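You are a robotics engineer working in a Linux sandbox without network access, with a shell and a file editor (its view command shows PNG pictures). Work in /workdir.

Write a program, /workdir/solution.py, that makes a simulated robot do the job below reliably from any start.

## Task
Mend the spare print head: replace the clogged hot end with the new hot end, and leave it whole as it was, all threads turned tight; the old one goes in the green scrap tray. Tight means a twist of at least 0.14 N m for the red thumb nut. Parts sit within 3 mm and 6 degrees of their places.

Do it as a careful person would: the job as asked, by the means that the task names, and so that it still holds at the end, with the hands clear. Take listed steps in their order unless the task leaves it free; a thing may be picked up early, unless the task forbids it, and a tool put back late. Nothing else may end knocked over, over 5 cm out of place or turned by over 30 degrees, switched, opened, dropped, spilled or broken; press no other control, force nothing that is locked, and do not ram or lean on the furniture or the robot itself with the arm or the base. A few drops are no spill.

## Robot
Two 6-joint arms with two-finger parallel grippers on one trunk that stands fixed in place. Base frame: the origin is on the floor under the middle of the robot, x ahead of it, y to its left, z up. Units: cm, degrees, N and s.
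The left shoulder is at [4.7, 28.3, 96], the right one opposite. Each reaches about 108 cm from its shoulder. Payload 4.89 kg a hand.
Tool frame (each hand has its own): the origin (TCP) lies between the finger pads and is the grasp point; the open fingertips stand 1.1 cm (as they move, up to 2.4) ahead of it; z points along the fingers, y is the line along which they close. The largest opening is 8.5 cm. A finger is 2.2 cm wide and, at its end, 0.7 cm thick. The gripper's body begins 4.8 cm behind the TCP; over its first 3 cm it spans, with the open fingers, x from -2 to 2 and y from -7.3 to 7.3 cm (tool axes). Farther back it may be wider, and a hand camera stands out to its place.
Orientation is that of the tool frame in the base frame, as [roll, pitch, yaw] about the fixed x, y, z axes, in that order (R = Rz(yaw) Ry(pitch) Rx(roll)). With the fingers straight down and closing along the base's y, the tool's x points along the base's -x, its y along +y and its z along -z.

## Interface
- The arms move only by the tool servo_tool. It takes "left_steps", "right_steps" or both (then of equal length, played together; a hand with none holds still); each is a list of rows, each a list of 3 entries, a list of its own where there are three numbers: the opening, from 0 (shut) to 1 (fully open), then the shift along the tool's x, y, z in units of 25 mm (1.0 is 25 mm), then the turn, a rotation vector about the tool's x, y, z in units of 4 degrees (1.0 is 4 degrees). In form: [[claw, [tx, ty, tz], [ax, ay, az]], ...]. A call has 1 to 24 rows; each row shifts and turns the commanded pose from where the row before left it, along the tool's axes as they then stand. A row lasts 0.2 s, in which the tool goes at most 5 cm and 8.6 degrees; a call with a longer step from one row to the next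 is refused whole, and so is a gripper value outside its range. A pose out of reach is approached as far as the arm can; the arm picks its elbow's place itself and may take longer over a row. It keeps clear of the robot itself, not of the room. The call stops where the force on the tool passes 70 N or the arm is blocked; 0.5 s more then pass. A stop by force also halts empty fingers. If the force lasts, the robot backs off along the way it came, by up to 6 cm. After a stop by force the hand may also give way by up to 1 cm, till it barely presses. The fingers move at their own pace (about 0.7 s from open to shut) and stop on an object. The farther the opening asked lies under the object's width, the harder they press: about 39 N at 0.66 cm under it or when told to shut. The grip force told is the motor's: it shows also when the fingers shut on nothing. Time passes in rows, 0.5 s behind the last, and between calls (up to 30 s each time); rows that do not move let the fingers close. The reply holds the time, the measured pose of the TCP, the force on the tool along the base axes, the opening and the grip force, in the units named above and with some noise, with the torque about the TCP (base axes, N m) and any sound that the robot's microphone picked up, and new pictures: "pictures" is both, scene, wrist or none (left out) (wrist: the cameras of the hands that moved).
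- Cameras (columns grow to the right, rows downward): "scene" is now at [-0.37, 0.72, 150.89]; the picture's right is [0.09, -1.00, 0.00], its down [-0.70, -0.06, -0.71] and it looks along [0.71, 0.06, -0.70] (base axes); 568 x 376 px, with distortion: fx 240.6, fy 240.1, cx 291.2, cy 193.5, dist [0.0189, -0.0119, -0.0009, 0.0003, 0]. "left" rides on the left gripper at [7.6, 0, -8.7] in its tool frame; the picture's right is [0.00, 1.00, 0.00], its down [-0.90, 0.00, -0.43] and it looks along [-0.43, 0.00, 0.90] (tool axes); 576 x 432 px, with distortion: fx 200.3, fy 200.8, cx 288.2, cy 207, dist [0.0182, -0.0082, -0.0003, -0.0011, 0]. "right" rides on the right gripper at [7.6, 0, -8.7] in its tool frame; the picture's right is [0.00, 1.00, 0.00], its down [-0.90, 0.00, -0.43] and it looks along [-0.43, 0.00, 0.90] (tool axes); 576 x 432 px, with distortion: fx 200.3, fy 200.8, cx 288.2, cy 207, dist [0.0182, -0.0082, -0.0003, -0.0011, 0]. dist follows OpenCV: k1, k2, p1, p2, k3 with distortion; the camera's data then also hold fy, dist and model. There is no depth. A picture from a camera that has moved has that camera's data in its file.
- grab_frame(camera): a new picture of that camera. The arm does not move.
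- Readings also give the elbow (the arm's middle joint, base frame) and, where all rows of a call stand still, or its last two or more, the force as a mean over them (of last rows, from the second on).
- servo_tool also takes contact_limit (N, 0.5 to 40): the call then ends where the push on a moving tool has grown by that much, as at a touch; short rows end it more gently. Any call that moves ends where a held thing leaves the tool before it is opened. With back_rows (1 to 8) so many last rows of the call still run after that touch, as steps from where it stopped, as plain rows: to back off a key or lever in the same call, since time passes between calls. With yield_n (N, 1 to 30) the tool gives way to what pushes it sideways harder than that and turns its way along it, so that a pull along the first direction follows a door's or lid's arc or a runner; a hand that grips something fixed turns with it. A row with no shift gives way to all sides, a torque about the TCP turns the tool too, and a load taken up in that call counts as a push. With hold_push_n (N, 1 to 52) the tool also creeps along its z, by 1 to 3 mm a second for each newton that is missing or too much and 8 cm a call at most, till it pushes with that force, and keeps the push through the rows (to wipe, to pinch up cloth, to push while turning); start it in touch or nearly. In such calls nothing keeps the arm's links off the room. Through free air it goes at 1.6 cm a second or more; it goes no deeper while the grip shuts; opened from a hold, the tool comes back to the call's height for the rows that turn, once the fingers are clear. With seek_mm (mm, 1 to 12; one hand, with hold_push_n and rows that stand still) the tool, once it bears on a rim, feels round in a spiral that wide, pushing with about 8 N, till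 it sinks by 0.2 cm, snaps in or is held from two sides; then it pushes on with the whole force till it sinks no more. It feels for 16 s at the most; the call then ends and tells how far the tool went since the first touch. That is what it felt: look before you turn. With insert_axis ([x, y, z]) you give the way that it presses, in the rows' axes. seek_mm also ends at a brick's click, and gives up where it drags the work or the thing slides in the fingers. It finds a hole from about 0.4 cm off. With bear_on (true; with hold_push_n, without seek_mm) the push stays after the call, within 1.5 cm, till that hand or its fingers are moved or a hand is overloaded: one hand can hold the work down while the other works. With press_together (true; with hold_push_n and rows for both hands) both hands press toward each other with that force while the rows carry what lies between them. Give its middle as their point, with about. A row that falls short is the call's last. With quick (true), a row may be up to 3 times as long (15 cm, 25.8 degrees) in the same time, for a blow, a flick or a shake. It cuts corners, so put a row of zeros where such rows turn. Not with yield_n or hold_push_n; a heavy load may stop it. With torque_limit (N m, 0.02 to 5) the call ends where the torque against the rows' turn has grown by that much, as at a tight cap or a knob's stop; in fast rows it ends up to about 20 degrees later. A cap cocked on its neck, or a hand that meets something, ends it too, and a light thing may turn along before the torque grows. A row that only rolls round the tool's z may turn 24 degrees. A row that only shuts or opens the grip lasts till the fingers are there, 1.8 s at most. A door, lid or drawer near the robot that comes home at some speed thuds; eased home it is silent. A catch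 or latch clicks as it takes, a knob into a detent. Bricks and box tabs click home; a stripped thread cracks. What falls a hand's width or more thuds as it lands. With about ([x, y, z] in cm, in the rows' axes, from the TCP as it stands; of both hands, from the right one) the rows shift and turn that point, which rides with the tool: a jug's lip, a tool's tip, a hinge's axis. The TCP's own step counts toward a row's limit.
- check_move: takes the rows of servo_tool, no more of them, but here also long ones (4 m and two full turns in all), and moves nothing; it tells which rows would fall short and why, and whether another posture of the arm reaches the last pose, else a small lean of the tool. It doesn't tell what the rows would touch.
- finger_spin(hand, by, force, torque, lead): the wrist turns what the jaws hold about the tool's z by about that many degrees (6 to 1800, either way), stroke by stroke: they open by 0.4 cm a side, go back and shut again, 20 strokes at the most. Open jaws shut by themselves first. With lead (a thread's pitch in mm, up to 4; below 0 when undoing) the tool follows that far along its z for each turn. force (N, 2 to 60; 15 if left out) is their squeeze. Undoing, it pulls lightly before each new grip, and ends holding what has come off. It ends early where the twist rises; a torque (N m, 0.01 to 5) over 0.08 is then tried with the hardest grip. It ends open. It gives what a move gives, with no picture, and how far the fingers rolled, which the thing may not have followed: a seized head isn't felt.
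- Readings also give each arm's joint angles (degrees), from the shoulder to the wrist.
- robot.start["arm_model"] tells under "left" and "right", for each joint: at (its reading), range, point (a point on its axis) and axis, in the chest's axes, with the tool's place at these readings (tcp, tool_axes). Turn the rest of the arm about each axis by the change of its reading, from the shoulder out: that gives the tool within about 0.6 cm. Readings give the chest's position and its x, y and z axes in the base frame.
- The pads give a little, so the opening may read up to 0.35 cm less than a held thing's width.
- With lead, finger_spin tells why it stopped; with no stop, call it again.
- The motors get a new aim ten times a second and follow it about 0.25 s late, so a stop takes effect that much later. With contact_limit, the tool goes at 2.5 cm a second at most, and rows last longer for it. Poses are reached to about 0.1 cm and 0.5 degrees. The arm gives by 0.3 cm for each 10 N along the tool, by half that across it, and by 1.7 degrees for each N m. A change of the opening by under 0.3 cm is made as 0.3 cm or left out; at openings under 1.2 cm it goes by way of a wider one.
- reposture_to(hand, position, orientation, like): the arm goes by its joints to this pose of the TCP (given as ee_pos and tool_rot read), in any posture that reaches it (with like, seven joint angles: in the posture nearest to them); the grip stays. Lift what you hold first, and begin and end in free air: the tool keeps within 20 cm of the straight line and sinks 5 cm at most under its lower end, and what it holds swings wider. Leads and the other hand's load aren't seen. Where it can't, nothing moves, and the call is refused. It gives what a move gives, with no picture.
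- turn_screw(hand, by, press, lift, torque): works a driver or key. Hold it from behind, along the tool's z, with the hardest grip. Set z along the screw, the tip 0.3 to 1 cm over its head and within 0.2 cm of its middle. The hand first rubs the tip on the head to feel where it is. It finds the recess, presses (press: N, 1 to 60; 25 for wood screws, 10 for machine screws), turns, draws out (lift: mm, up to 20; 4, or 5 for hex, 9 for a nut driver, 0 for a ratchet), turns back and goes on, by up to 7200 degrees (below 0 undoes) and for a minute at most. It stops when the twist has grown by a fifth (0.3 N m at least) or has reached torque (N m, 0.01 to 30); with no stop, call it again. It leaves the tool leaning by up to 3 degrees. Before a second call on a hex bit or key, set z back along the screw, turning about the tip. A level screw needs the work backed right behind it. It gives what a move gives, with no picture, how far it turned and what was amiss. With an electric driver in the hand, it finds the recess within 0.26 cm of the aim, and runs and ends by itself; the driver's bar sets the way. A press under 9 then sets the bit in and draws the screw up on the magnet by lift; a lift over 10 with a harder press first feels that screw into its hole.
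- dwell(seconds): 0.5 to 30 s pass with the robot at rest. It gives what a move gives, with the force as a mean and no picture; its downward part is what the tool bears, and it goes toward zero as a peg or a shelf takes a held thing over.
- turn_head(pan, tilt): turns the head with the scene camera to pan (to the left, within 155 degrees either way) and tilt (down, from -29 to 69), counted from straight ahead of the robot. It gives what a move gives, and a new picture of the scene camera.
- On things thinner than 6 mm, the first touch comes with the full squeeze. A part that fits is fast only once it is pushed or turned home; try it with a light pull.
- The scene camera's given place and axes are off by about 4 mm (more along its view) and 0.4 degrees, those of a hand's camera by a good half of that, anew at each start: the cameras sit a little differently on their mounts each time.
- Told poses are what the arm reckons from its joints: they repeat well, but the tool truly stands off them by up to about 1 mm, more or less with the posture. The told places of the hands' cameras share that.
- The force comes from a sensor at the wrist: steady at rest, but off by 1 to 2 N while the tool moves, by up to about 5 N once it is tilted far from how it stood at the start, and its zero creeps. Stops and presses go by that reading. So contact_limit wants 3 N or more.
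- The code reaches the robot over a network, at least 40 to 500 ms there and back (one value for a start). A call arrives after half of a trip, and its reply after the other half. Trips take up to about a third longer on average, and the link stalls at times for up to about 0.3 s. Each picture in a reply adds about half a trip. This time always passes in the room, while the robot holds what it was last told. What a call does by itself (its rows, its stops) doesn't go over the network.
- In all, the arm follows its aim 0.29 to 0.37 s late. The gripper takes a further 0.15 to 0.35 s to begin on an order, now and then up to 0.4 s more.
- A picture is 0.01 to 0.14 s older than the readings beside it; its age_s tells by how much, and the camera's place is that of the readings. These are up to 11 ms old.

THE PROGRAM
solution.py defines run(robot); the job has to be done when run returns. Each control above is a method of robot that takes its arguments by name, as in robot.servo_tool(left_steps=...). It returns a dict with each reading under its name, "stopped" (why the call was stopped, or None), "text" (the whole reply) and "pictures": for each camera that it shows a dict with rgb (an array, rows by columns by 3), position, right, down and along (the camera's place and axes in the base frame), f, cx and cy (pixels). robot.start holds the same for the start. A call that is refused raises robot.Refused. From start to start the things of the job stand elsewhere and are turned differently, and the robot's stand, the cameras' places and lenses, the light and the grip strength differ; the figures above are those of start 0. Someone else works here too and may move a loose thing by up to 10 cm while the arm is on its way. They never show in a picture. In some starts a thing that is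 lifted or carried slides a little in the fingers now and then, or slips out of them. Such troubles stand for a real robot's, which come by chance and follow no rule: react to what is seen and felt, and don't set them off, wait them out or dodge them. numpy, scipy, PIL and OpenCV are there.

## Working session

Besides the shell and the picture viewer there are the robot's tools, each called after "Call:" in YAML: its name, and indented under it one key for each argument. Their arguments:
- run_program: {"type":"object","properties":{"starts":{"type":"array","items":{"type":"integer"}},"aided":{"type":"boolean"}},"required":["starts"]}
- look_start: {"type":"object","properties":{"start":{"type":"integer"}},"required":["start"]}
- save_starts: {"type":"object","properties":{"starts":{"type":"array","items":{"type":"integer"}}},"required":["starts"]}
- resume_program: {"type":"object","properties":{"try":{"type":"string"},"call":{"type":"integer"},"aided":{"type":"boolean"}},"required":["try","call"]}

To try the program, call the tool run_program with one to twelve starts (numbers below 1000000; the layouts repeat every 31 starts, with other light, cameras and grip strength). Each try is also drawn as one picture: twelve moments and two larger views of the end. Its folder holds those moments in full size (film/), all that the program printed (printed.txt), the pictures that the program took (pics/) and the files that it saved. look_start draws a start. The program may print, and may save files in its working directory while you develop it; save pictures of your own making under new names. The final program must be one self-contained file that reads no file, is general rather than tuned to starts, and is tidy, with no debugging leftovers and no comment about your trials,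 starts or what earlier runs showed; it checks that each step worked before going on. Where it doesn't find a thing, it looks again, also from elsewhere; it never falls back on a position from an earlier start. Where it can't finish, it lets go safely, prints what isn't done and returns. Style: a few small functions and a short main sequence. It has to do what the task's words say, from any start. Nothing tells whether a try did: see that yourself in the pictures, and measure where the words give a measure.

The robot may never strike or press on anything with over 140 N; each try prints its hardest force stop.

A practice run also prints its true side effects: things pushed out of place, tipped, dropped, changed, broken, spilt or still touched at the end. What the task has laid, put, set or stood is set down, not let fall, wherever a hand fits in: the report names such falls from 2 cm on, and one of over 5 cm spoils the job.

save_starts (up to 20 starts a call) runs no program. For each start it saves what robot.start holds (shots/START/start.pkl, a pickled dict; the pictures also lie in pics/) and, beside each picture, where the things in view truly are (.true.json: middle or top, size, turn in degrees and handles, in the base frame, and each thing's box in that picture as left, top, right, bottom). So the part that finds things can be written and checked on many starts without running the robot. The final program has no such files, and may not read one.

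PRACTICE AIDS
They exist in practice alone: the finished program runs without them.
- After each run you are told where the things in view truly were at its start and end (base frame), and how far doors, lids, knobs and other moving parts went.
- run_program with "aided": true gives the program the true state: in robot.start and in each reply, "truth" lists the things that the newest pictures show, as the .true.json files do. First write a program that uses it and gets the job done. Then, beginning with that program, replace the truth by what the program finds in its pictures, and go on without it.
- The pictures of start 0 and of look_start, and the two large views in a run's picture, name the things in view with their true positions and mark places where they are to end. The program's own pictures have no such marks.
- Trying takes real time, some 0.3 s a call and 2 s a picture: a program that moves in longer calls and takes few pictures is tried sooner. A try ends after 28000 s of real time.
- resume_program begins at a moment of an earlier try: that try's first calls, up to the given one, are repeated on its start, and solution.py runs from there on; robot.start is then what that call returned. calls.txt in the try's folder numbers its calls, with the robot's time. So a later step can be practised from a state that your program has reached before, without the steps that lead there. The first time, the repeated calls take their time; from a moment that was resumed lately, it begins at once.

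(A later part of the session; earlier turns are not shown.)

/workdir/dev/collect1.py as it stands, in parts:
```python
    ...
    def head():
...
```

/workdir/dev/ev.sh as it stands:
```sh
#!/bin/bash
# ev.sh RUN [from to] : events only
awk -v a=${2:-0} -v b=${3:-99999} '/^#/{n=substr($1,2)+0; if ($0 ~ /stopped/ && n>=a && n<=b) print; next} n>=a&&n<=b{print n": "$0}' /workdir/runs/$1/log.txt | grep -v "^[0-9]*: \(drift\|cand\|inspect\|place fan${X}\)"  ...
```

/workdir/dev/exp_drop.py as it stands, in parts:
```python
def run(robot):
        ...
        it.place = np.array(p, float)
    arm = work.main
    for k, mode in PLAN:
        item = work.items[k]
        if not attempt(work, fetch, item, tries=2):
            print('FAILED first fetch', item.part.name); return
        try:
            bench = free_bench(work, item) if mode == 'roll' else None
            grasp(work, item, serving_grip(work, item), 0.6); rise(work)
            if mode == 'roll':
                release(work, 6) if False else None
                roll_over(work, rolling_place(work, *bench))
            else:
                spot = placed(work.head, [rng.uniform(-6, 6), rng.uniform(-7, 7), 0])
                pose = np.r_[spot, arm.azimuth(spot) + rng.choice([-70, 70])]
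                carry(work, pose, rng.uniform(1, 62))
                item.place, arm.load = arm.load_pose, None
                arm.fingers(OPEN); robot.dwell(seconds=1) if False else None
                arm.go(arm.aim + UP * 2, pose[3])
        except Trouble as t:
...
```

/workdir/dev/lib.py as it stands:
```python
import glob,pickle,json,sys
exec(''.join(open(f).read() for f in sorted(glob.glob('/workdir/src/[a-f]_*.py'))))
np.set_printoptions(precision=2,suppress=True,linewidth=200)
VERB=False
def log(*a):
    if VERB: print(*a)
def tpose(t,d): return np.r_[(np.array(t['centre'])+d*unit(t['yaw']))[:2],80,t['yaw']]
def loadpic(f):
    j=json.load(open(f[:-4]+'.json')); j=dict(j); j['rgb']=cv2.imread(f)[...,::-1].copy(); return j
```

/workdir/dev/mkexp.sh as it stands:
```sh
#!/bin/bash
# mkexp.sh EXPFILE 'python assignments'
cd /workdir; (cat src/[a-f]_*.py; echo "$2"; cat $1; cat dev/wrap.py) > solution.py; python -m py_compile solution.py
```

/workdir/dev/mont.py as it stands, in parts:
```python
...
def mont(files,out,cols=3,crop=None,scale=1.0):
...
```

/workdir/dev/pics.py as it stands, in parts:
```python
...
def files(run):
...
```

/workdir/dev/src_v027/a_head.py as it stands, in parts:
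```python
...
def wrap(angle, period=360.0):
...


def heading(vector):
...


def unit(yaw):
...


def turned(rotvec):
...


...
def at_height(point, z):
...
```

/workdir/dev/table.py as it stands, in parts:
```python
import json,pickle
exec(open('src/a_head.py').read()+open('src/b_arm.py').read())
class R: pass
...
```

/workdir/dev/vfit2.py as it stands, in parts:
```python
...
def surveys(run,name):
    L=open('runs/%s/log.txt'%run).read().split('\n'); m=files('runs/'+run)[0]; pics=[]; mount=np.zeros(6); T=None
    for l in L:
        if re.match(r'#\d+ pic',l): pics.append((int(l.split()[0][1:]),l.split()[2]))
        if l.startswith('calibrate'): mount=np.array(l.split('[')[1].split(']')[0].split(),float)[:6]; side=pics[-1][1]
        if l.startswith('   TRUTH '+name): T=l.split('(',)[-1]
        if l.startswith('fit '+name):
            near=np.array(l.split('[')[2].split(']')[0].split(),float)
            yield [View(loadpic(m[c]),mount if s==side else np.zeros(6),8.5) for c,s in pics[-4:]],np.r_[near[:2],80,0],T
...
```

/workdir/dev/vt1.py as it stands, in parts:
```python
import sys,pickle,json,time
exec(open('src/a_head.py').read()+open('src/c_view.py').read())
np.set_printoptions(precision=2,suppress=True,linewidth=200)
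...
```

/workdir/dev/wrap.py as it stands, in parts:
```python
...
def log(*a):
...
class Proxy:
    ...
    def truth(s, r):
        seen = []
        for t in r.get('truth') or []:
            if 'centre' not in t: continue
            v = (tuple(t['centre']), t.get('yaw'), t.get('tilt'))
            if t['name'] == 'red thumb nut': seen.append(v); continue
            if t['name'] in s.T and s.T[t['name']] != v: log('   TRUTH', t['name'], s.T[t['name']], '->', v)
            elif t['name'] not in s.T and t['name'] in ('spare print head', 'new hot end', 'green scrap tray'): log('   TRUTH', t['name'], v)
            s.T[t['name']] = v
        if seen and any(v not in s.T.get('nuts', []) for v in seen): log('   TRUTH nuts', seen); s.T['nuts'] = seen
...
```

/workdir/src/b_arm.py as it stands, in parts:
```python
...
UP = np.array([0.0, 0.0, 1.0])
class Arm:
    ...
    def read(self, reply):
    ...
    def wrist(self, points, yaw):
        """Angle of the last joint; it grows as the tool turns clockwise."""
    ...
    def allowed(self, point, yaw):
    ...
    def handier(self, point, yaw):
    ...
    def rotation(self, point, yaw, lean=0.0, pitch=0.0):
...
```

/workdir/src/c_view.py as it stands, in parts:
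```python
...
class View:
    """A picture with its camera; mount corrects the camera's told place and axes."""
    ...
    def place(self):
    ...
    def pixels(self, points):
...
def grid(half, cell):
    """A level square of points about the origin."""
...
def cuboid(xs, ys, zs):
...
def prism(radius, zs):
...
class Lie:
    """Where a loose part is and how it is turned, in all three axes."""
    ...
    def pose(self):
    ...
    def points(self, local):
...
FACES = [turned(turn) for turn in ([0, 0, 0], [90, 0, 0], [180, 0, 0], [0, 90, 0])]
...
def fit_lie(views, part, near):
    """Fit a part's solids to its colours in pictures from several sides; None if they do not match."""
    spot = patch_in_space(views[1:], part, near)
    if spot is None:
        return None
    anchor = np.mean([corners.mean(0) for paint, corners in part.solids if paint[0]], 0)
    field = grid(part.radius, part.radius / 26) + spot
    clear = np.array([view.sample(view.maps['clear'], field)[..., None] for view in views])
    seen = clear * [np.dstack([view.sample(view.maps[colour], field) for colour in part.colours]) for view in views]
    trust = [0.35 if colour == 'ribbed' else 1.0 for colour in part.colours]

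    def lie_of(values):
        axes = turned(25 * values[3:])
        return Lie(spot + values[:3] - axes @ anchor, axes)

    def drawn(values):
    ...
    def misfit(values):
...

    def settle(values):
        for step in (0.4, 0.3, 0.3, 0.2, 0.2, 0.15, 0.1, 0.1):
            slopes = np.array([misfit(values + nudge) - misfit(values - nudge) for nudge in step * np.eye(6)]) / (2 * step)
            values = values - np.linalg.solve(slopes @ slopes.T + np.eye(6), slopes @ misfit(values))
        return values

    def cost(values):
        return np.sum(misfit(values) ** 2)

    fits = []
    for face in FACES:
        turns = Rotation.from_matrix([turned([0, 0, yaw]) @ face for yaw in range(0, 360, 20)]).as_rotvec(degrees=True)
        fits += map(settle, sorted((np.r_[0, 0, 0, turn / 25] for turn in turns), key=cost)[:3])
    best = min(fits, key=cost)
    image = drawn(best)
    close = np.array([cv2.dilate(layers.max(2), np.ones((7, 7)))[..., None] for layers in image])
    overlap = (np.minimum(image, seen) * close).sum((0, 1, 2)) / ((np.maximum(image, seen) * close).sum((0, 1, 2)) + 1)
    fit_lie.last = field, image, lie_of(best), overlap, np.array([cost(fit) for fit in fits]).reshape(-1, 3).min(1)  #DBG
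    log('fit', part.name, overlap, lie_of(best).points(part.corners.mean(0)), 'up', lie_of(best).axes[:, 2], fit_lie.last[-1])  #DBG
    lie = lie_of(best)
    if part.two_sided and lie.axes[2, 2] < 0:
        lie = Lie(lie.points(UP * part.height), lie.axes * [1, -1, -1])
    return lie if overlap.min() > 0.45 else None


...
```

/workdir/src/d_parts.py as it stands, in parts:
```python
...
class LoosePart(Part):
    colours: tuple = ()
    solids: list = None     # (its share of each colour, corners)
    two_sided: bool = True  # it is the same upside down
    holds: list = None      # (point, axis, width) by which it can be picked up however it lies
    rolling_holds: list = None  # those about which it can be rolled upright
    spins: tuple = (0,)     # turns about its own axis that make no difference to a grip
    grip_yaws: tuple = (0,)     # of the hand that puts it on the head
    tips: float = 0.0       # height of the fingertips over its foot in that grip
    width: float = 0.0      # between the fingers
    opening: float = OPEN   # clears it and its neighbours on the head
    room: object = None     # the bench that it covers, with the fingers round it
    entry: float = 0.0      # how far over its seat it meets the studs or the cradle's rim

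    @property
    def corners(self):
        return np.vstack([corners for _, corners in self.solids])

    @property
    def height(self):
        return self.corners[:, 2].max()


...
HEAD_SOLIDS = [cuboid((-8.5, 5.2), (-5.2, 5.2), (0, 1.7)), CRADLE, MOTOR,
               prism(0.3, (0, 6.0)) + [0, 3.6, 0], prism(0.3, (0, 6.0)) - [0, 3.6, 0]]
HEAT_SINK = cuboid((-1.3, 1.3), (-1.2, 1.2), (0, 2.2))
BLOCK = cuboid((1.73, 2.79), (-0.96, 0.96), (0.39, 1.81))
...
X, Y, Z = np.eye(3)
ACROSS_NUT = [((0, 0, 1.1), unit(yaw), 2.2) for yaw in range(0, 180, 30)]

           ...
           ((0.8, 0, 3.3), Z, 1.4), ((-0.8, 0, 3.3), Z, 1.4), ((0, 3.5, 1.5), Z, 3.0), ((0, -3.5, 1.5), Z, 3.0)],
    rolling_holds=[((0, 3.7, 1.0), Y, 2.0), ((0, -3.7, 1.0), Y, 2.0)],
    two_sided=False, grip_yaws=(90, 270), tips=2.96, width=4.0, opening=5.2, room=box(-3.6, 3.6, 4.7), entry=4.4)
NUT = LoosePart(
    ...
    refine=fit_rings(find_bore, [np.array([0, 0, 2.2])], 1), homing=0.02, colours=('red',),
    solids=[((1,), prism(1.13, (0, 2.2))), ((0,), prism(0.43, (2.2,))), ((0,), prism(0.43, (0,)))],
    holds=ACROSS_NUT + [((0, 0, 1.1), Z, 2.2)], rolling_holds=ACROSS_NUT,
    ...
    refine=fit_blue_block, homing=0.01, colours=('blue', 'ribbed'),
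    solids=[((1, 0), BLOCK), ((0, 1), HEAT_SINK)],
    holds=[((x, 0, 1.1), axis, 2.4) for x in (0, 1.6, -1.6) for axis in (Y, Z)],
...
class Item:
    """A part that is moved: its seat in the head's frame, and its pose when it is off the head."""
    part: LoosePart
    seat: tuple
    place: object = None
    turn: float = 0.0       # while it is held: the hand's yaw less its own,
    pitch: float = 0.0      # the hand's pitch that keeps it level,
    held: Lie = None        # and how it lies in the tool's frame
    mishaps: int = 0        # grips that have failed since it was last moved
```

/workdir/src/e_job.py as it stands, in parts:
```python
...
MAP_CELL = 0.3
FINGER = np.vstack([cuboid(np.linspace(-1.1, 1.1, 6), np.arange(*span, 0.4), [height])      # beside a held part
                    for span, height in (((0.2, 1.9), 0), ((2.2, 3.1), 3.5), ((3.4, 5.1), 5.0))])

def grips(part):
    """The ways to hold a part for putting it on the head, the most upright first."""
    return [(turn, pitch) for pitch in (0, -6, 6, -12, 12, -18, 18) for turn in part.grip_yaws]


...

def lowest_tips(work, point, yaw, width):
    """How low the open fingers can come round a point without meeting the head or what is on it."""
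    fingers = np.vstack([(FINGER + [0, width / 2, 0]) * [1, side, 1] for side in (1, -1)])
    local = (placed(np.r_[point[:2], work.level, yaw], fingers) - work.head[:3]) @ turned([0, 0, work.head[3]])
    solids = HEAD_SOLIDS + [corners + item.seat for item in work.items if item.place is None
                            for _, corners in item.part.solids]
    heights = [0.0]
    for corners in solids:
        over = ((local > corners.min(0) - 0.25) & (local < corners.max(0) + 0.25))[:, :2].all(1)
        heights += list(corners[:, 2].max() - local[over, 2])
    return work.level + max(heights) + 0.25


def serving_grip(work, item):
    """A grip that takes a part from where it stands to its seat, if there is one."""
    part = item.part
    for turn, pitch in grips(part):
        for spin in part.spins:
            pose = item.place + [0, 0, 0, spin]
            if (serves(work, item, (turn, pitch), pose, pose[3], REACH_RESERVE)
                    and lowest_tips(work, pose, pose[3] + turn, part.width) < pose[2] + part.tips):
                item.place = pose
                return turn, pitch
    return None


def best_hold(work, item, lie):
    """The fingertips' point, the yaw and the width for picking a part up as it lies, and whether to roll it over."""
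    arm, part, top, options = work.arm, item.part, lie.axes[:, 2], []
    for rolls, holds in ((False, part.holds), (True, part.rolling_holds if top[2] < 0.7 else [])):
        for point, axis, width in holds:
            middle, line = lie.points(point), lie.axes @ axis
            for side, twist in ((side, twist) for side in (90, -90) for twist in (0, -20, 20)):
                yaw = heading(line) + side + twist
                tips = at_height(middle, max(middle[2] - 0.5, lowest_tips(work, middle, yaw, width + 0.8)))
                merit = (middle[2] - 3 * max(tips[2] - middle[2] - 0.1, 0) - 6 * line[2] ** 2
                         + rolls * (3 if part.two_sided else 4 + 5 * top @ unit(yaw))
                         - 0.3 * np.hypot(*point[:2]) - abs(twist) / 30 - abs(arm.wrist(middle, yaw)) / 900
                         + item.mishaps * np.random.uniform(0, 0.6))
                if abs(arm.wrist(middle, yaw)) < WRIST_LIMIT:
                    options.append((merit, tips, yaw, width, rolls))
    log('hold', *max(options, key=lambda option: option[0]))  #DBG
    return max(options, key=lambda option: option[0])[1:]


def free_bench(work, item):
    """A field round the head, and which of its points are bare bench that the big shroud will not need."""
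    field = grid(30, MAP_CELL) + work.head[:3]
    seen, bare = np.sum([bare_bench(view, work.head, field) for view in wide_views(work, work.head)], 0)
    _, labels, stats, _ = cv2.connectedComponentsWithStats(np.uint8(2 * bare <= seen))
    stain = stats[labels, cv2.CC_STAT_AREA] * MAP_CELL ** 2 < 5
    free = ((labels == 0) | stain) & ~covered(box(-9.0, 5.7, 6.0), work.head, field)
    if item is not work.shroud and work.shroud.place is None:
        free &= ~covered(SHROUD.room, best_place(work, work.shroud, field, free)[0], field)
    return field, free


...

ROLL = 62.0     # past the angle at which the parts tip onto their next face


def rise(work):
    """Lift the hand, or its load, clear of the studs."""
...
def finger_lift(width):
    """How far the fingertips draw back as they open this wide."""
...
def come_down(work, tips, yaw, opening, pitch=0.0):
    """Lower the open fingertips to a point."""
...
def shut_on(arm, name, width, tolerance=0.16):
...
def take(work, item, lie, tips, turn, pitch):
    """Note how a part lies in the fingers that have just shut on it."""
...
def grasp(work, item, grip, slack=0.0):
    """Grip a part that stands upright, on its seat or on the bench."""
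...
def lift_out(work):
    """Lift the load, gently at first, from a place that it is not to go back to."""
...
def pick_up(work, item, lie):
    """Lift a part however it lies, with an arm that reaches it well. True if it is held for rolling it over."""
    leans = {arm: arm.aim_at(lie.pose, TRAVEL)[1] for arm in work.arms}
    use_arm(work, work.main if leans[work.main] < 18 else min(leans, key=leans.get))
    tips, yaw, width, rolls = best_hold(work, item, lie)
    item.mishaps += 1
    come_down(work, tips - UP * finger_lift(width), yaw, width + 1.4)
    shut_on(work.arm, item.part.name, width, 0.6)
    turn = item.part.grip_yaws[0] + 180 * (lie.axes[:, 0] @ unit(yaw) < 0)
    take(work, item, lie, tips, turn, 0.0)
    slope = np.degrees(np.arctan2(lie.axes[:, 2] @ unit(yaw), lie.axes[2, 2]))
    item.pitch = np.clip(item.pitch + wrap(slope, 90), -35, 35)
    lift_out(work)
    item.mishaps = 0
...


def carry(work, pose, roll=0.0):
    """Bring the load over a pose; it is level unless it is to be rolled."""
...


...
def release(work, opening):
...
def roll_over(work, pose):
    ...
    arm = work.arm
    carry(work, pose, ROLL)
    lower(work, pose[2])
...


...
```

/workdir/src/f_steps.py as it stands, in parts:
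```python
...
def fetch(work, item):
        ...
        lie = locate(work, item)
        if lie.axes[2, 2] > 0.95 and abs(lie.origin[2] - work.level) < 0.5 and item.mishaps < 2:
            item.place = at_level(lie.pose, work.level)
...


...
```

View /tmp/m.png

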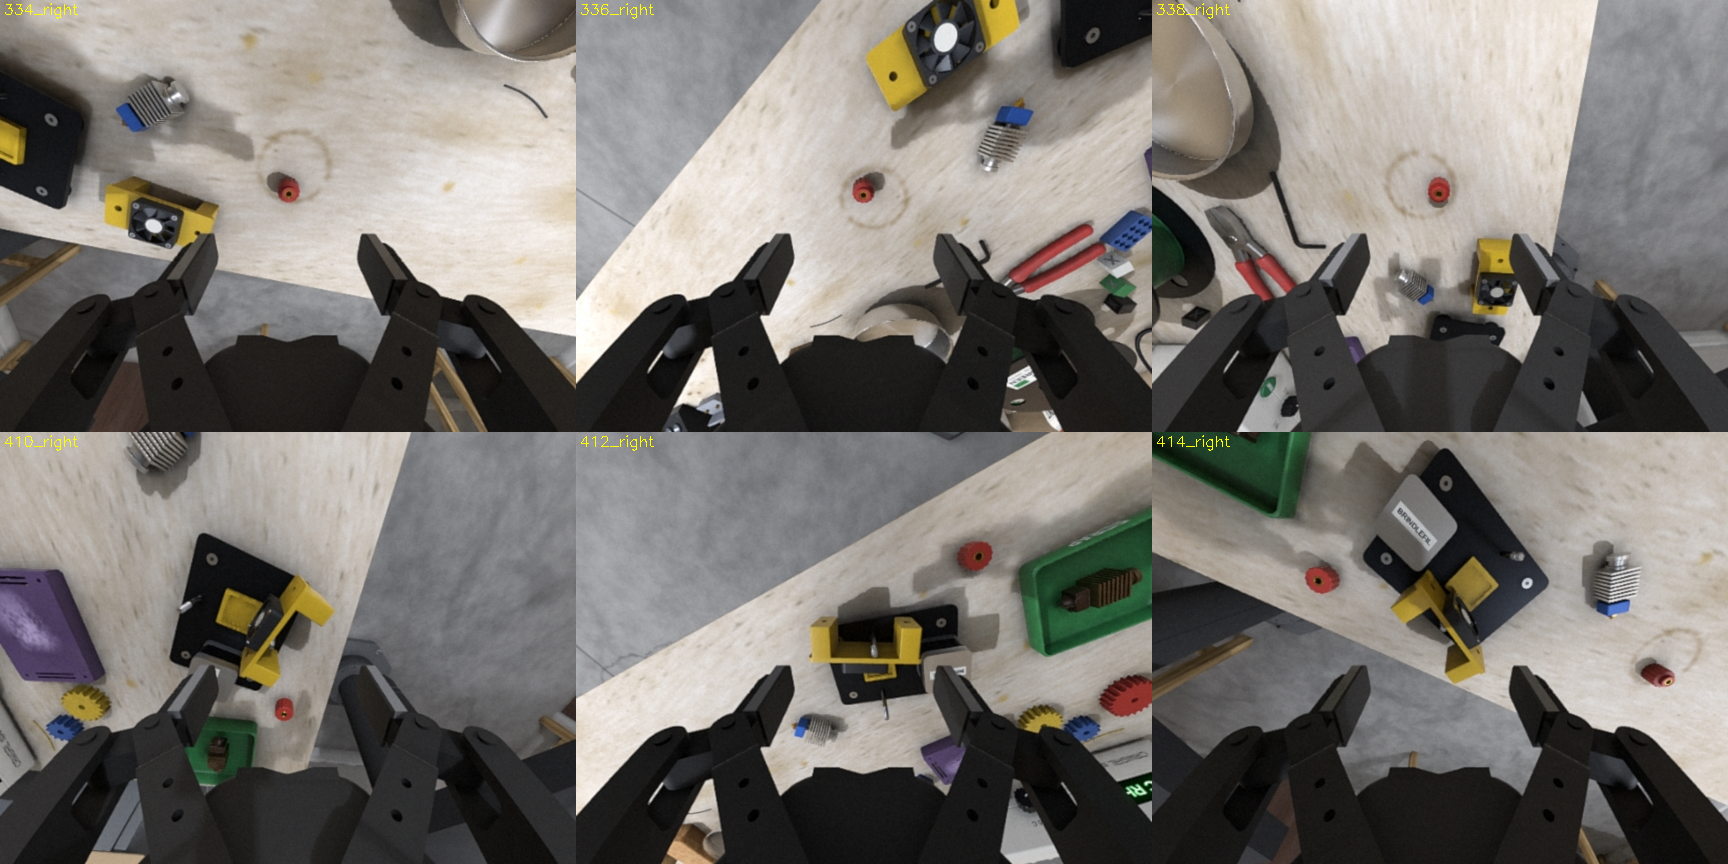

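```bash
cd /workdir && cat > /tmp/z.py <<'EOF'
__name__='x'
exec(open('dev/vfit.py').read())
m=files('runs/033_start0')[0]; ims=[]
mount=np.array([0.06, 0.32, 0.03, -0.14, 0.03, 0.01])
def crop(c,p,half=2.0,size=300):
    v=View(loadpic(m[c]),mount,8.5); f=grid(half,2*half/size)[:size,:size]+p
    im=cv2.remap(v.rgb[...,::-1].copy(),v.pixels(f).astype(np.float32),None,cv2.INTER_CUBIC)
    for k in range(0,size,int(size/half/4)): im[0:6,k]=0; im[k,0:6]=0
    return im
for c in (31,33,35,37): ims.append(crop(c,[94.4,-22.4,81.1]))
for c in (87,89,91,93): ims.append(crop(c,[94.05,-21.86,81.1]))
for c in (110,112,114,116): ims.append(crop(c,[84.0,4.2,81.1],4))
for c in (95,97,99,101): ims.append(crop(c,[87.5,-9.7,81.1],4))
mont(ims,'/tmp/m.png',4)
EOF
python /tmp/z.py
```

```text
(no output)
```

View /tmp/m.png

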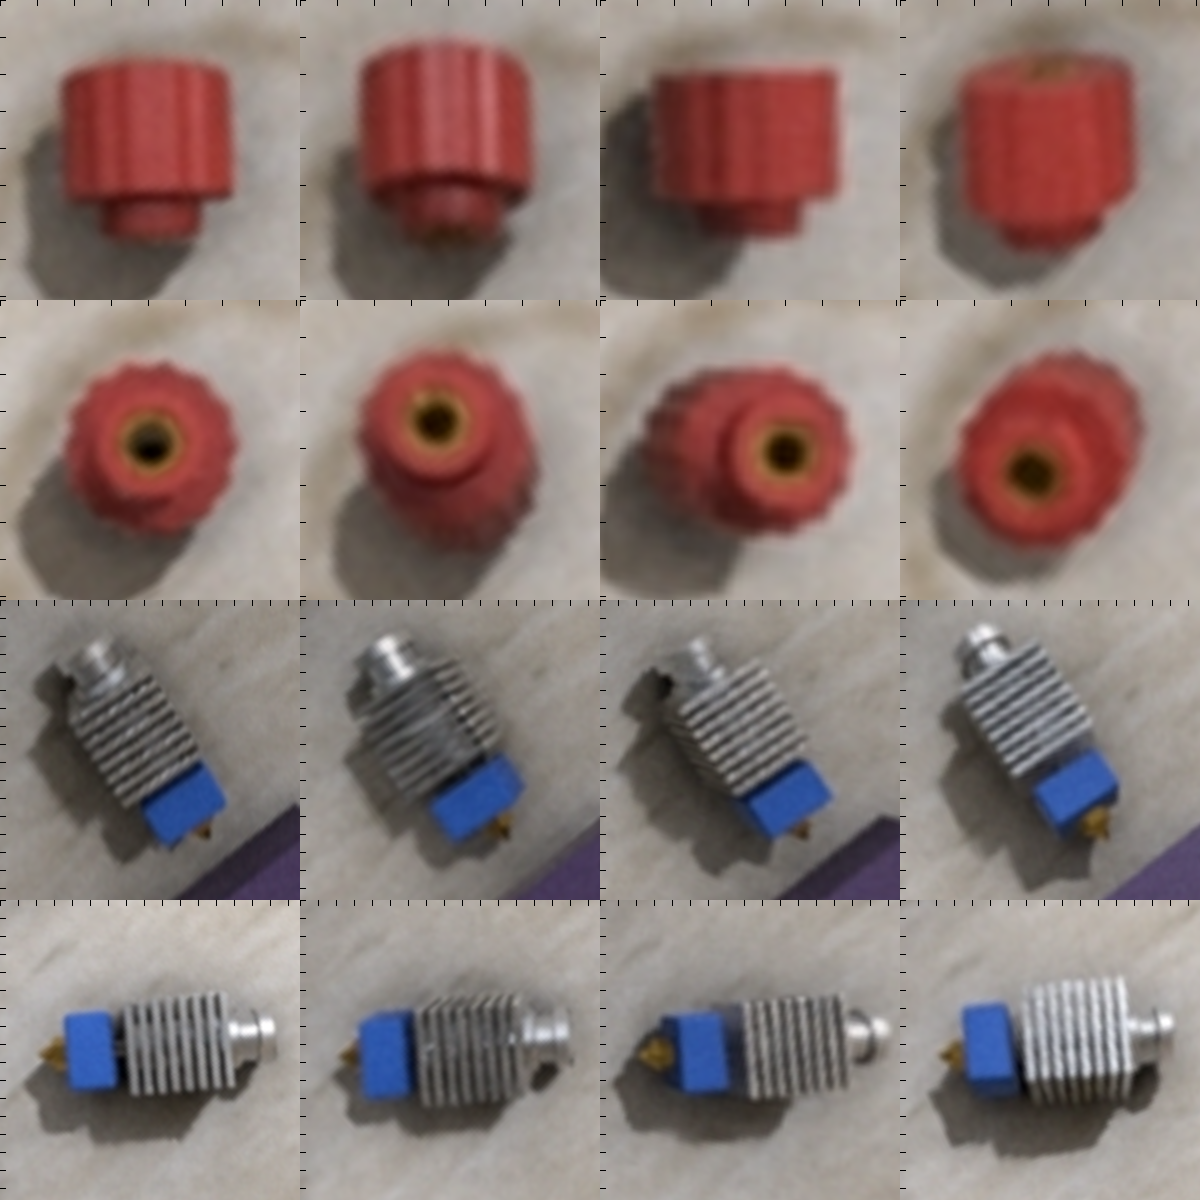

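```bash
cd /workdir && cat > dev/ed.py <<'EOF'
def sub(f,a,b):
    f='/workdir/src/'+f if '/' not in f else f
    s=open(f).read(); assert s.count(a)==1,(f,s.count(a),a); open(f,'w').write(s.replace(a,b))
def span(f,a,b,new):
    f='/workdir/src/'+f
    s=open(f).read(); i=s.index(a); j=s.index(b,i+1) if b else len(s); open(f,'w').write(s[:i]+new+s[j:])
A,B,C,D,E,F='a_head.py','b_arm.py','c_view.py','d_parts.py','e_job.py','f_steps.py'
EOF
python - <<'EOF'
exec(open('/workdir/dev/ed.py').read())
sub(D,"    two_sided: bool = True  # it is the same upside down","    two_sided: bool = False     # it is the same upside down")
sub(D,"""    rolling_holds=[((0, 3.7, 1.0), Y, 2.0), ((0, -3.7, 1.0), Y, 2.0)],
    two_sided=False, grip_yaws""","""    rolling_holds=[((x, y, 0.7), Y, 2.0) for x in (1, -1) for y in (3.7, -3.7)],
    grip_yaws""")
sub(D,"ACROSS_NUT = [((0, 0, 1.1),","ACROSS_NUT = [((0, 0, 1.4),")
sub(D,"solids=[((1,), prism(1.13, (0, 2.2))), ((0,), prism(0.43, (2.2,))), ((0,), prism(0.43, (0,)))],",
"solids=[((1,), prism(1.15, (0.6, 2.2))), ((1,), prism(0.7, (0, 0.6))),\n            ((0,), prism(0.43, (2.2,))), ((0,), prism(0.43, (0,)))],")
sub(D,"    solids=[((1, 0), BLOCK), ((0, 1), HEAT_SINK)],","    solids=[((1, 0), BLOCK), ((0, 1), HEAT_SINK)], two_sided=True,")
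sub(D,"    mishaps: int = 0        # grips that have failed since it was last moved\n","    failed: tuple = ()      # the holds that were tried in vain since it was last moved\n")
span(E,"FINGER = ","def grips",'''ROLL_FROM, ROLL_TO = -20.0, 62.0    # pitches of the hand that rolls a part onto its next face
FINGER = np.vstack([cuboid(np.linspace(-1.1, 1.1, 6), np.arange(*span, 0.4), [-behind])     # from its pad's tip
                    for span, behind in (((0.2, 1.9), 0), ((0.2, 1.9), 1.7), ((2.2, 3.1), 3.5), ((3.4, 5.1), 5.0))])


''')
span(E,"def lowest_tips","def serving_grip",'''def lowest_tips(work, point, yaw, pitch, width):
    """How low the open fingers can come round a point without meeting the head or what is on it."""
    fingers = np.vstack([(FINGER + Y * width / 2) * [1, side, 1] for side in (1, -1)])
    fingers = fingers @ work.arm.rotation(point, yaw, 0, pitch).T
    local = (fingers + at_height(point - work.head[:3], -fingers[:, 2].min())) @ turned([0, 0, work.head[3]])
    solids = HEAD_SOLIDS + [corners + item.seat for item in work.items if item.place is None
                            for _, corners in item.part.solids]
    heights = [0.0]
    for corners in solids:
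        over = ((local > corners.min(0) - 0.25) & (local < corners.max(0) + 0.25))[:, :2].all(1)
        heights += list(corners[:, 2].max() - local[over, 2])
    return work.level + max(heights) + 0.25


''')
sub(E,"lowest_tips(work, pose, pose[3] + turn, part.width)","lowest_tips(work, pose[:3], pose[3] + turn, pitch, part.width)")
span(E,"def best_hold","def free_bench",'''def best_hold(work, item, lie):
    """The fingertips' point, yaw, pitch and width for picking a part up as it lies; a pitch is for rolling it."""
    arm, part, top = work.arm, item.part, lie.axes[:, 2]
    holds = [(hold, 0.0) for hold in part.holds] + [(hold, ROLL_FROM) for hold in part.rolling_holds if top[2] < 0.7]
    options = []
    for index, ((point, axis, width), pitch) in enumerate(holds):
        middle, line = lie.points(point), lie.axes @ axis
        for side, twist in ((side, twist) for side in (90, -90) for twist in (0, -20, 20)):
            yaw = arm.allowed(middle, heading(line) + side + twist)
            if pitch and not part.two_sided and top @ unit(yaw) < -0.3:
                continue
            tips = at_height(middle, max(middle[2] - 0.6, lowest_tips(work, middle, yaw, pitch, width + 0.8)))
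            merit = (middle[2] - 3 * max(tips[2] - middle[2] - 0.1, 0) - 6 * line[2] ** 2 + 2 * bool(pitch)
                     - 0.3 * np.hypot(*point[:2]) - 3 * abs(line @ unit(yaw)) - abs(arm.wrist(middle, yaw)) / 900
                     - 2.5 * item.failed.count(index))
            options.append((merit, index, tips, yaw, pitch, width))
    log('hold', *max(options, key=lambda option: option[0]))  #DBG
    _, index, *hold = max(options, key=lambda option: option[0])
    item.failed += (index,)
    return hold


''')
sub(E,"""ROLL = 62.0     # past the angle at which the parts tip onto their next face


""","")
sub(E,"carry(work, pose, ROLL)","carry(work, pose, ROLL_TO)")
span(E,"    tips, yaw, width, rolls = best_hold","def carry",'''    tips, yaw, pitch, width = best_hold(work, item, lie)
    come_down(work, tips - UP * finger_lift(width), yaw, width + 1.4, pitch)
    shut_on(work.arm, item.part.name, width, 0.6)
    take(work, item, lie, tips, item.part.grip_yaws[0] + 180 * (lie.axes[:, 0] @ unit(yaw) < 0), pitch)
    slope = np.degrees(np.arctan2(lie.axes[:, 2] @ unit(yaw), lie.axes[2, 2]))
    item.pitch = np.clip(item.pitch + wrap(slope, 90), -25, 35)
    lift_out(work)
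    item.failed = ()
    return bool(pitch)


''')
sub(F,"item.mishaps < 2","len(item.failed) < 2")
sub(F,"    item.mishaps += 1\n","    item.failed += ('upright',)\n")
sub('/workdir/dev/wrap.py',"        for t in r.get('truth') or []:\n","        if bool(r.get('truth')) != s.T.get('has'): s.T['has'] = bool(r.get('truth')); log('   TRUTH given', s.T['has'], str(r.get('truth'))[:80])\n        for t in r.get('truth') or []:\n")
EOF
sed -i 's/if l.startswith(.   TRUTH .+name)/if l.startswith("   TRUTH "+name.replace("thumb nut","nuts"))/; s/pics=\[\]; mount=np.zeros(6); T=None/pics=[]; mount=np.array([0.06,0.32,0.03,-0.14,0.03,0.01]); T=None; side="right"/' dev/vfit2.py; python dev/vfit2.py NUT 033_start0 | cut -c1-170
```

```text
033_start0 84.7, -0.6, 81.1), 12.0, 0)] fit thumb nut [0.84] [84.69 -0.6  80.88] up [0. 0. 1.] [ 46.17 160.28  72.36 158.66]
033_start0 94.4, -22.4, 81.1), -2.0, 90)] fit thumb nut [0.83] [ 94.44 -22.76  81.09] up [-0.31  0.93 -0.17] [202.61  83.42 191.64  88.77]
033_start0 97.6, -28.0, 81.1), 178.0, 90)] fit thumb nut [0.81] [ 97.29 -27.65  80.96] up [ 0.91 -0.42  0.02] [199.99  96.63 188.47  98.4 ]
033_start0 94.2, -21.0, 81.5), -41.0, 152)] fit thumb nut [0.82] [ 94.04 -21.85  81.27] up [-0.01 -0.   -1.  ] [ 83.41 177.34  52.84 178.23]
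```

```bash
cd /workdir && python - <<'EOF'
exec(open('/workdir/dev/ed.py').read())
sub(C,"    anchor = np.mean([corners.mean(0) for paint, corners in part.solids if paint[0]], 0)\n",
"""    anchor = np.average([corners.mean(0) for _, corners in part.solids], 0,
                        [paint[0] * np.ptp(corners, axis=0).prod() for paint, corners in part.solids])
""")
span(C,"    def settle(values):","    image = drawn(best)",'''    def settle(values, steps):
        for step in steps:
            slopes = np.array([misfit(values + nudge) - misfit(values - nudge) for nudge in step * np.eye(6)]) / (2 * step)
            values = values - np.linalg.solve(slopes @ slopes.T + np.eye(6), slopes @ misfit(values))
        return values

    def cost(values):
        return np.sum(misfit(values) ** 2)

    fits = []
    for face in FACES:
        turns = Rotation.from_matrix([turned([0, 0, yaw]) @ face for yaw in range(0, 360, 24)]).as_rotvec(degrees=True)
        rough = [settle(values, (0.4, 0.3)) for values in sorted(np.insert(turns / 25, [0] * 3, 0, 1), key=cost)[:6]]
        fits += [settle(values, (0.3, 0.2, 0.2, 0.15, 0.1, 0.1)) for values in sorted(rough, key=cost)[:2]]
    best = min(fits, key=cost)
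''')
sub(C,"reshape(-1, 3).min(1)  #DBG","reshape(-1, 2).min(1)  #DBG")
EOF
time python dev/vfit2.py NUT 033_start0 | cut -c1-170;  python dev/vfit2.py SHROUD 033_start0 | cut -c1-170; python dev/vfit2.py NEW_END 033_start0 032_start23| cut -c1-170; python dev/vfit.py
```

```text
033_start0 84.7, -0.6, 81.1), 12.0, 0)] fit thumb nut [0.85] [84.69 -0.6  80.87] up [0. 0. 1.] [ 44.99 159.52  70.92 155.97]
033_start0 94.4, -22.4, 81.1), -2.0, 90)] fit thumb nut [0.91] [ 94.35 -22.15  81.01] up [-0.02 -1.   -0.  ] [204.6   20.35 189.67  20.42]
033_start0 97.6, -28.0, 81.1), 178.0, 90)] fit thumb nut [0.9] [ 97.54 -28.14  81.04] up [ 0.05  1.   -0.01] [202.6   23.28 188.89  23.15]
033_start0 94.2, -21.0, 81.5), -41.0, 152)] fit thumb nut [0.82] [ 94.04 -21.85  81.29] up [-0.02 -0.   -1.  ] [ 83.67 178.65  52.73 177.14]
033_start0 None fit fan shroud [0.86] [ 82.05 -17.73  82.38] up [-0.01 -0.02  1.  ] [  34.1  1743.55  672.09  224.92]
033_start0 None fit fan shroud [0.79] [72.95 -7.73 83.78] up [0.95 0.29 0.15] [ 728.44 1603.04  693.65  460.99]
033_start0 None fit fan shroud [0.79] [72.91 -7.73 83.75] up [0.95 0.29 0.12] [ 726.13 1412.35  781.16  453.42]
033_start0 None fit fan shroud [0.79] [72.9  -7.74 83.71] up [0.95 0.29 0.13] [ 729.02 1406.17  776.94  460.05]
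033_start0 87.7, -9.8, 81.1), 175.0, 0) fit new hot end [0.88 0.78] [87.13 -9.68 81.38] up [-0.02 -0.07  1.  ] [10.59 17.74 10.65 31.39]
033_start0 87.7, -9.8, 81.1), 175.0, 0) fit new hot end [0.88 0.68] [84.1   4.41 81.29] up [ 0.06 -0.07 -1.  ] [ 28.91  34.25  28.59 200.09]
033_start0 87.7, -9.8, 81.1), 175.0, 0) fit new hot end [0.89 0.79] [ 88.32 -10.32  81.24] up [-0.03 -0.02 -1.  ] [ 9.64 11.33  9.58 40.72]
032_start23 96.9, -6.7, 81.1), 0.0, 0) fit new hot end [0.86 0.73] [97.4  -6.65 81.12] up [0.09 0.06 0.99] [ 17.24  21.9   17.5  312.85]
032_start23 70.6, 6.5, 81.1), 37.0, 0) fit new hot end [0.84 0.68] [70.94  6.87 81.25] up [-0.05 -0.01  1.  ] [22.69 26.18 22.8  83.56]
032_start23 68.8, 6.7, 81.1), 176.0, 0) fit new hot end [0.87 0.73] [68.23  6.75 81.28] up [-0.03  0.14  0.99] [13.74 18.92 13.75 59.85]
032_start23 69.0, 6.7, 81.1), 175.0, 0) fit new hot end [0.87 0.72] [68.48  6.74 81.31] up [-0.03  0.11  0.99] [14.98 20.82 15.03 61.59]
032_start23 69.1, 6.0, 81.1), 155.0, 0) fit new hot end [0.86 0.74] [68.52  6.27 81.27] up [0.04 0.01 1.  ] [ 15.21  21.43  15.33 147.75]
032_start23 69.1, 6.0, 81.1), 155.0, 0) fit new hot end [0.87 0.72] [68.52  6.26 81.29] up [0.03 0.01 1.  ] [16.79 21.64 17.16 65.7 ]
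fit new hot end [0.72 0.59] [84.13 -7.53 83.03] up [-0.   -0.98  0.18] [39.59 36.05 39.62 53.51]
027_start41 [20, 35, 35, 36] 0.8
fit fan shroud [0.72] [ 86.06 -11.81  84.42] up [ 0.53 -0.14  0.84] [207.27 604.33 598.57 642.49]
027_start37 [20, 35, 36, 40] 0.8
fit fan shroud [0.76] [101.88 -24.73  81.29] up [-0.01  0.01 -1.  ] [ 661.48 1597.69  266.78  612.21]
027_start43 [21, 40, 44, 47] 0.8
fit thumb nut [0.77] [ 78.46 -12.62  81.28] up [-0.11 -0.06 -0.99] [107.91 178.67  92.51 180.82]
027_start41 [22, 35, 36, 36] 0.8
fit clogged hot end [0.8  0.52] [68.8  11.28 81.73] up [-0.69 -0.72 -0.  ] [123.86  80.83 115.09 195.35]
027_start41 [21, 35, 35, 40] 0.9
real	0m4.539s
user	0m4.630s
sys	0m0.068s
```

```bash
cd /workdir && python - <<'EOF'
s=open('dev/exp_drop.py').read()
s=s.replace("grasp(work, item, serving_grip(work, item), 0.6); rise(work)\n            if mode == 'roll':\n                release(work, 6) if False else None\n","""g = serving_grip(work, item)
            if mode == 'roll' and k == 4:
                lie = Lie(item.place[:3], turned([0, 0, item.place[3]])); p = lie.points([0.6, 0, 0.5]); y = arm.handier(p, item.place[3] + 90)
                come_down(work, p - UP * finger_lift(6.2), y, 7.6, ROLL_FROM); arm.fingers(0); take(work, item, lie, p, 90, ROLL_FROM)
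            else:
                grasp(work, item, g, 0.6)
            rise(work)
            if mode == 'roll':
""")
open('dev/exp_drop.py','w').write(s)
EOF
dev/mkexp.sh dev/exp_drop.py "SEED=1; PLAN=[(0,'roll'),(4,'roll'),(2,'roll'),(2,'drop'),(0,'drop'),(4,'drop')]"
```

```text
(no output)
```

Call:
resume_program:
  try: "runs/032_start0"
  call: 199
  aided: true

```text
start 0: the program ran to its end; ended at 775 s after 205 calls; force stops 0; side effects: ph body is still touched; ph new is still touched; picture: runs/034_start0/film.png
truly, at the start (base frame, cm): spare print head middle [74.9, -3.9, 83.0], turned -62.0 degrees; new hot end middle [87.7, -9.8, 81.1], turned 175.0 degrees; fan shroud middle [75.7, -5.4, 83.6], turned -62.0 degrees; red thumb nut middle [72.5, -7.1, 85.7], turned -62.0 degrees; red thumb nut middle [78.8, -3.7, 85.7], turned -62.0 degrees; clogged hot end middle [75.9, -5.9, 83.0], turned -62.0 degrees; green scrap tray top [61.5, 11.3, 80.4], turned -45.0 degrees; cross screwdriver middle [62.9, 46.0, 92.5], turned 39.0 degrees; green scrap tray middle [61.5, 11.3, 81.1], turned -45.0 degrees; red spare gear middle [70.7, 26.2, 80.7], turned -5.0 degrees; blue spare gear middle [77.1, 24.7, 80.7], turned -25.0 degrees; yellow spare gear middle [77.8, 18.4, 80.7], turned -45.0 degrees; yellow filament offcut middle [77.9, 29.9, 80.1], turned -37.0 degrees; dryer heat dial middle [88.8, 21.7, 84.2], turned to 0.0 degrees (shut 0.0, open 240.0); wiping cloth middle [45.5, 62.2, 91.3], its own corners [[28.5, 62.5, 91.3], [44.6, 45.6, 91.4], [61.7, 61.8, 91.3], [45.6, 78.6, 91.3]], 100% lying open; printed case lid middle [85.9, 12.4, 80.8], turned -41.0 degrees
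truly, at the end (base frame, cm): spare print head middle [74.8, -3.9, 83.2], turned -61.0 degrees; new hot end middle [93.4, -6.2, 82.3], turned 31.0 degrees; fan shroud middle [82.1, -17.8, 82.0], turned -142.0 degrees; red thumb nut middle [62.8, -1.2, 81.1], turned -29.0 degrees; red thumb nut middle [98.1, -29.6, 81.1], turned -110.0 degrees; clogged hot end middle [61.9, 11.0, 81.5], turned -45.0 degrees; green scrap tray top [61.5, 11.3, 80.4], turned -45.0 degrees; pliers middle [103.9, 0.4, 80.8], turned -37.0 degrees; hex key middle [103.9, -9.2, 80.2], turned 130.0 degrees; printed case lid middle [85.9, 12.4, 80.8], turned -41.0 degrees; steel parts dish middle [117.0, -14.5, 82.1], turned -45.0 degrees; dryer heat dial middle [88.8, 21.7, 84.2], turned to 0.0 degrees (shut 0.0, open 240.0); yellow spare gear middle [77.8, 18.4, 80.7], turned -45.0 degrees; green filament spool middle [118.8, 8.5, 83.1], turned -25.0 degrees; cross screwdriver middle [62.9, 46.0, 92.5], turned 39.0 degrees; black filament offcut middle [117.2, -25.6, 80.1], turned 125.0 degrees
truly, parts that move: dryer heat dial turns from 0 (shut) to 240 (open) degrees: 0 at the start, 0 to 0 on the way, 0 at the end; dryer start button slides from 0 (shut) to 2 (open) mm: -0 at the start, -0 to -0 on the way, -0 at the end
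seed 1
thumb nut roll True calls 29 65 truth None place [ 98.04 -29.6   80.   249.87]
fetch: the new hot end found nothing to stand on
fetch: the fingers did not shut on the new hot end
fetch: the new hot end found nothing to stand on
new hot end roll False calls 92 205 truth ((93.4, -6.2, 82.3), 31.0, 10) place None
calls 205 time 774.8 cpu 12
```

```bash
cd /workdir && dev/ev.sh 034_start0 26 150 | sed 's/((62.8, -1.2, 81.1), -29.0, 0), //' | grep -v 'place new'
```

```text
26: TRUTH nuts [((94.3, -22.4, 81.1), -2.0, 90)]
29: THROWN thumb nut roll
29: STEP fetch thumb nut
37: fit thumb nut [0.91] [ 94.32 -22.19 81. ] up [-0.04 -1. 0. ] [200.37 20.34 186.54 20.75]
45: hold 82.717 7 [ 94.3 -22.66 80.4 ] 267.899 -20.0 2.2
49: TRUTH nuts [((94.3, -22.4, 82.0), -2.0, 90)]
50: TRUTH nuts [((94.3, -22.4, 88.5), -2.0, 90)]
50: rolling place [((54.154101362070605), ([ 92.01, -0.87, 80. , -52.03])), ((44.43575145430481), ([ 98.01, -29.37, 80. , 87.97]))]
51: TRUTH nuts [((98.0, -29.5, 88.5), -111.0, 8)]
52: TRUTH nuts [((98.0, -29.4, 82.1), -112.0, 8)]
#53 t497.7 r n17 cl3.5} [97.82, -31.04, 82.64] [174.3, -62.1, 91.3] j6 66.3 w 2.24 F [2.0, -0.7, 2.4] Mz 0.28 STOP
53: TRUTH nuts [((98.0, -29.4, 81.2), -112.0, 8)]
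53: lower True -0.009
54: TRUTH nuts [((98.1, -29.6, 81.1), -110.0, 0)]
65: fit thumb nut [0.83] [ 98.06 -29.61 80.88] up [ 0.01 -0.01 1. ] [ 50.37 159.07 73.26 161.19]
65: STEP fetch new hot end
73: fit new hot end [0.87 0.75] [87.15 -9.69 81.36] up [-0.02 -0.02 1. ] [12.95 20.23 12.98 35.09]
85: T new hot end ((87.7, -9.7, 88.4), 175.0, 0)
85: rolling place [((53.6584868877063), ([ 92.91, -1.77, 80. , -52.03])), ((36.69046077726453), ([ 94.41, -21.27, 80. , 87.97]))]
86: T new hot end ((95.0, -21.3, 88.8), -2.0, 82)
87: T new hot end ((95.0, -21.3, 82.4), -2.0, 82)
#88 t556.1 r n17 cl3.5} [95.02, -22.47, 82.26] [-179.8, -62.1, 88.0] j6 73.0 w 6.19 F [2.0, -0.8, 3.0] Mz 0.26 STOP
88: T new hot end ((95.0, -21.3, 81.4), -2.0, 82)
88: lower True -0.103
89: T new hot end ((95.1, -21.4, 81.2), -2.0, 90)
92: THROWN new hot end roll
92: STEP fetch new hot end
100: fit new hot end [0.86 0.74] [ 95.6 -21.34 81.33] up [-0.05 -1. 0.01] [ 23.36 10.33 22.74 104.49]
108: hold 83.064 6 [ 95.07 -21.31 80.74] 266.883 -20.0 6.2
111: T new hot end ((95.1, -21.4, 81.2), -1.0, 90)
112: T new hot end ((95.1, -21.4, 82.2), -1.0, 90)
113: T new hot end ((95.1, -21.3, 88.3), -1.0, 90)
113: rolling place [((50.76885525039413), ([ 94.41, -3.87, 80. , -52.03])), ((56.58127394917298), ([ 97.41, -14.07, 80. , 87.97]))]
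114: T new hot end ((94.9, -4.2, 88.6), 40.0, 9)
115: T new hot end ((94.8, -4.2, 87.2), 40.0, 8)
118: lower False 5.761
118: TROUBLE the new hot end found nothing to stand on
118: STEP fetch new hot end
120: T new hot end ((72.5, -4.1, 104.5), 69.0, 70)
122: T new hot end ((76.2, -2.1, 104.4), -11.0, 70)
123: T new hot end ((76.2, -2.1, 104.3), -11.0, 70)
124: T new hot end ((77.9, -7.6, 104.4), -130.0, 70)
126: T new hot end ((73.8, -8.1, 104.4), 149.0, 70)
128: T new hot end ((87.7, -9.3, 88.4), -21.0, 91)
129: T new hot end ((87.7, -9.4, 82.1), -21.0, 90)
#130 t639.9 r n17 cl3.5} [87.43, -10.06, 82.61] [180.0, 20.5, -112.1] j6 -58.6 w 6.19 F [0.5, -0.2, 1.2] Mz 0.03 STOP
130: T new hot end ((87.7, -9.4, 81.2), -21.0, 90)
130: lower True 0.145
140: fit new hot end [0.86 0.76] [88.19 -9.48 81.42] up [-0.39 -0.92 0. ] [25.47 9.78 25.22 33.52]
148: hold 83.11 6 [87.7 -9.27 81.5 ] 66.916 -20.0 6.2
```

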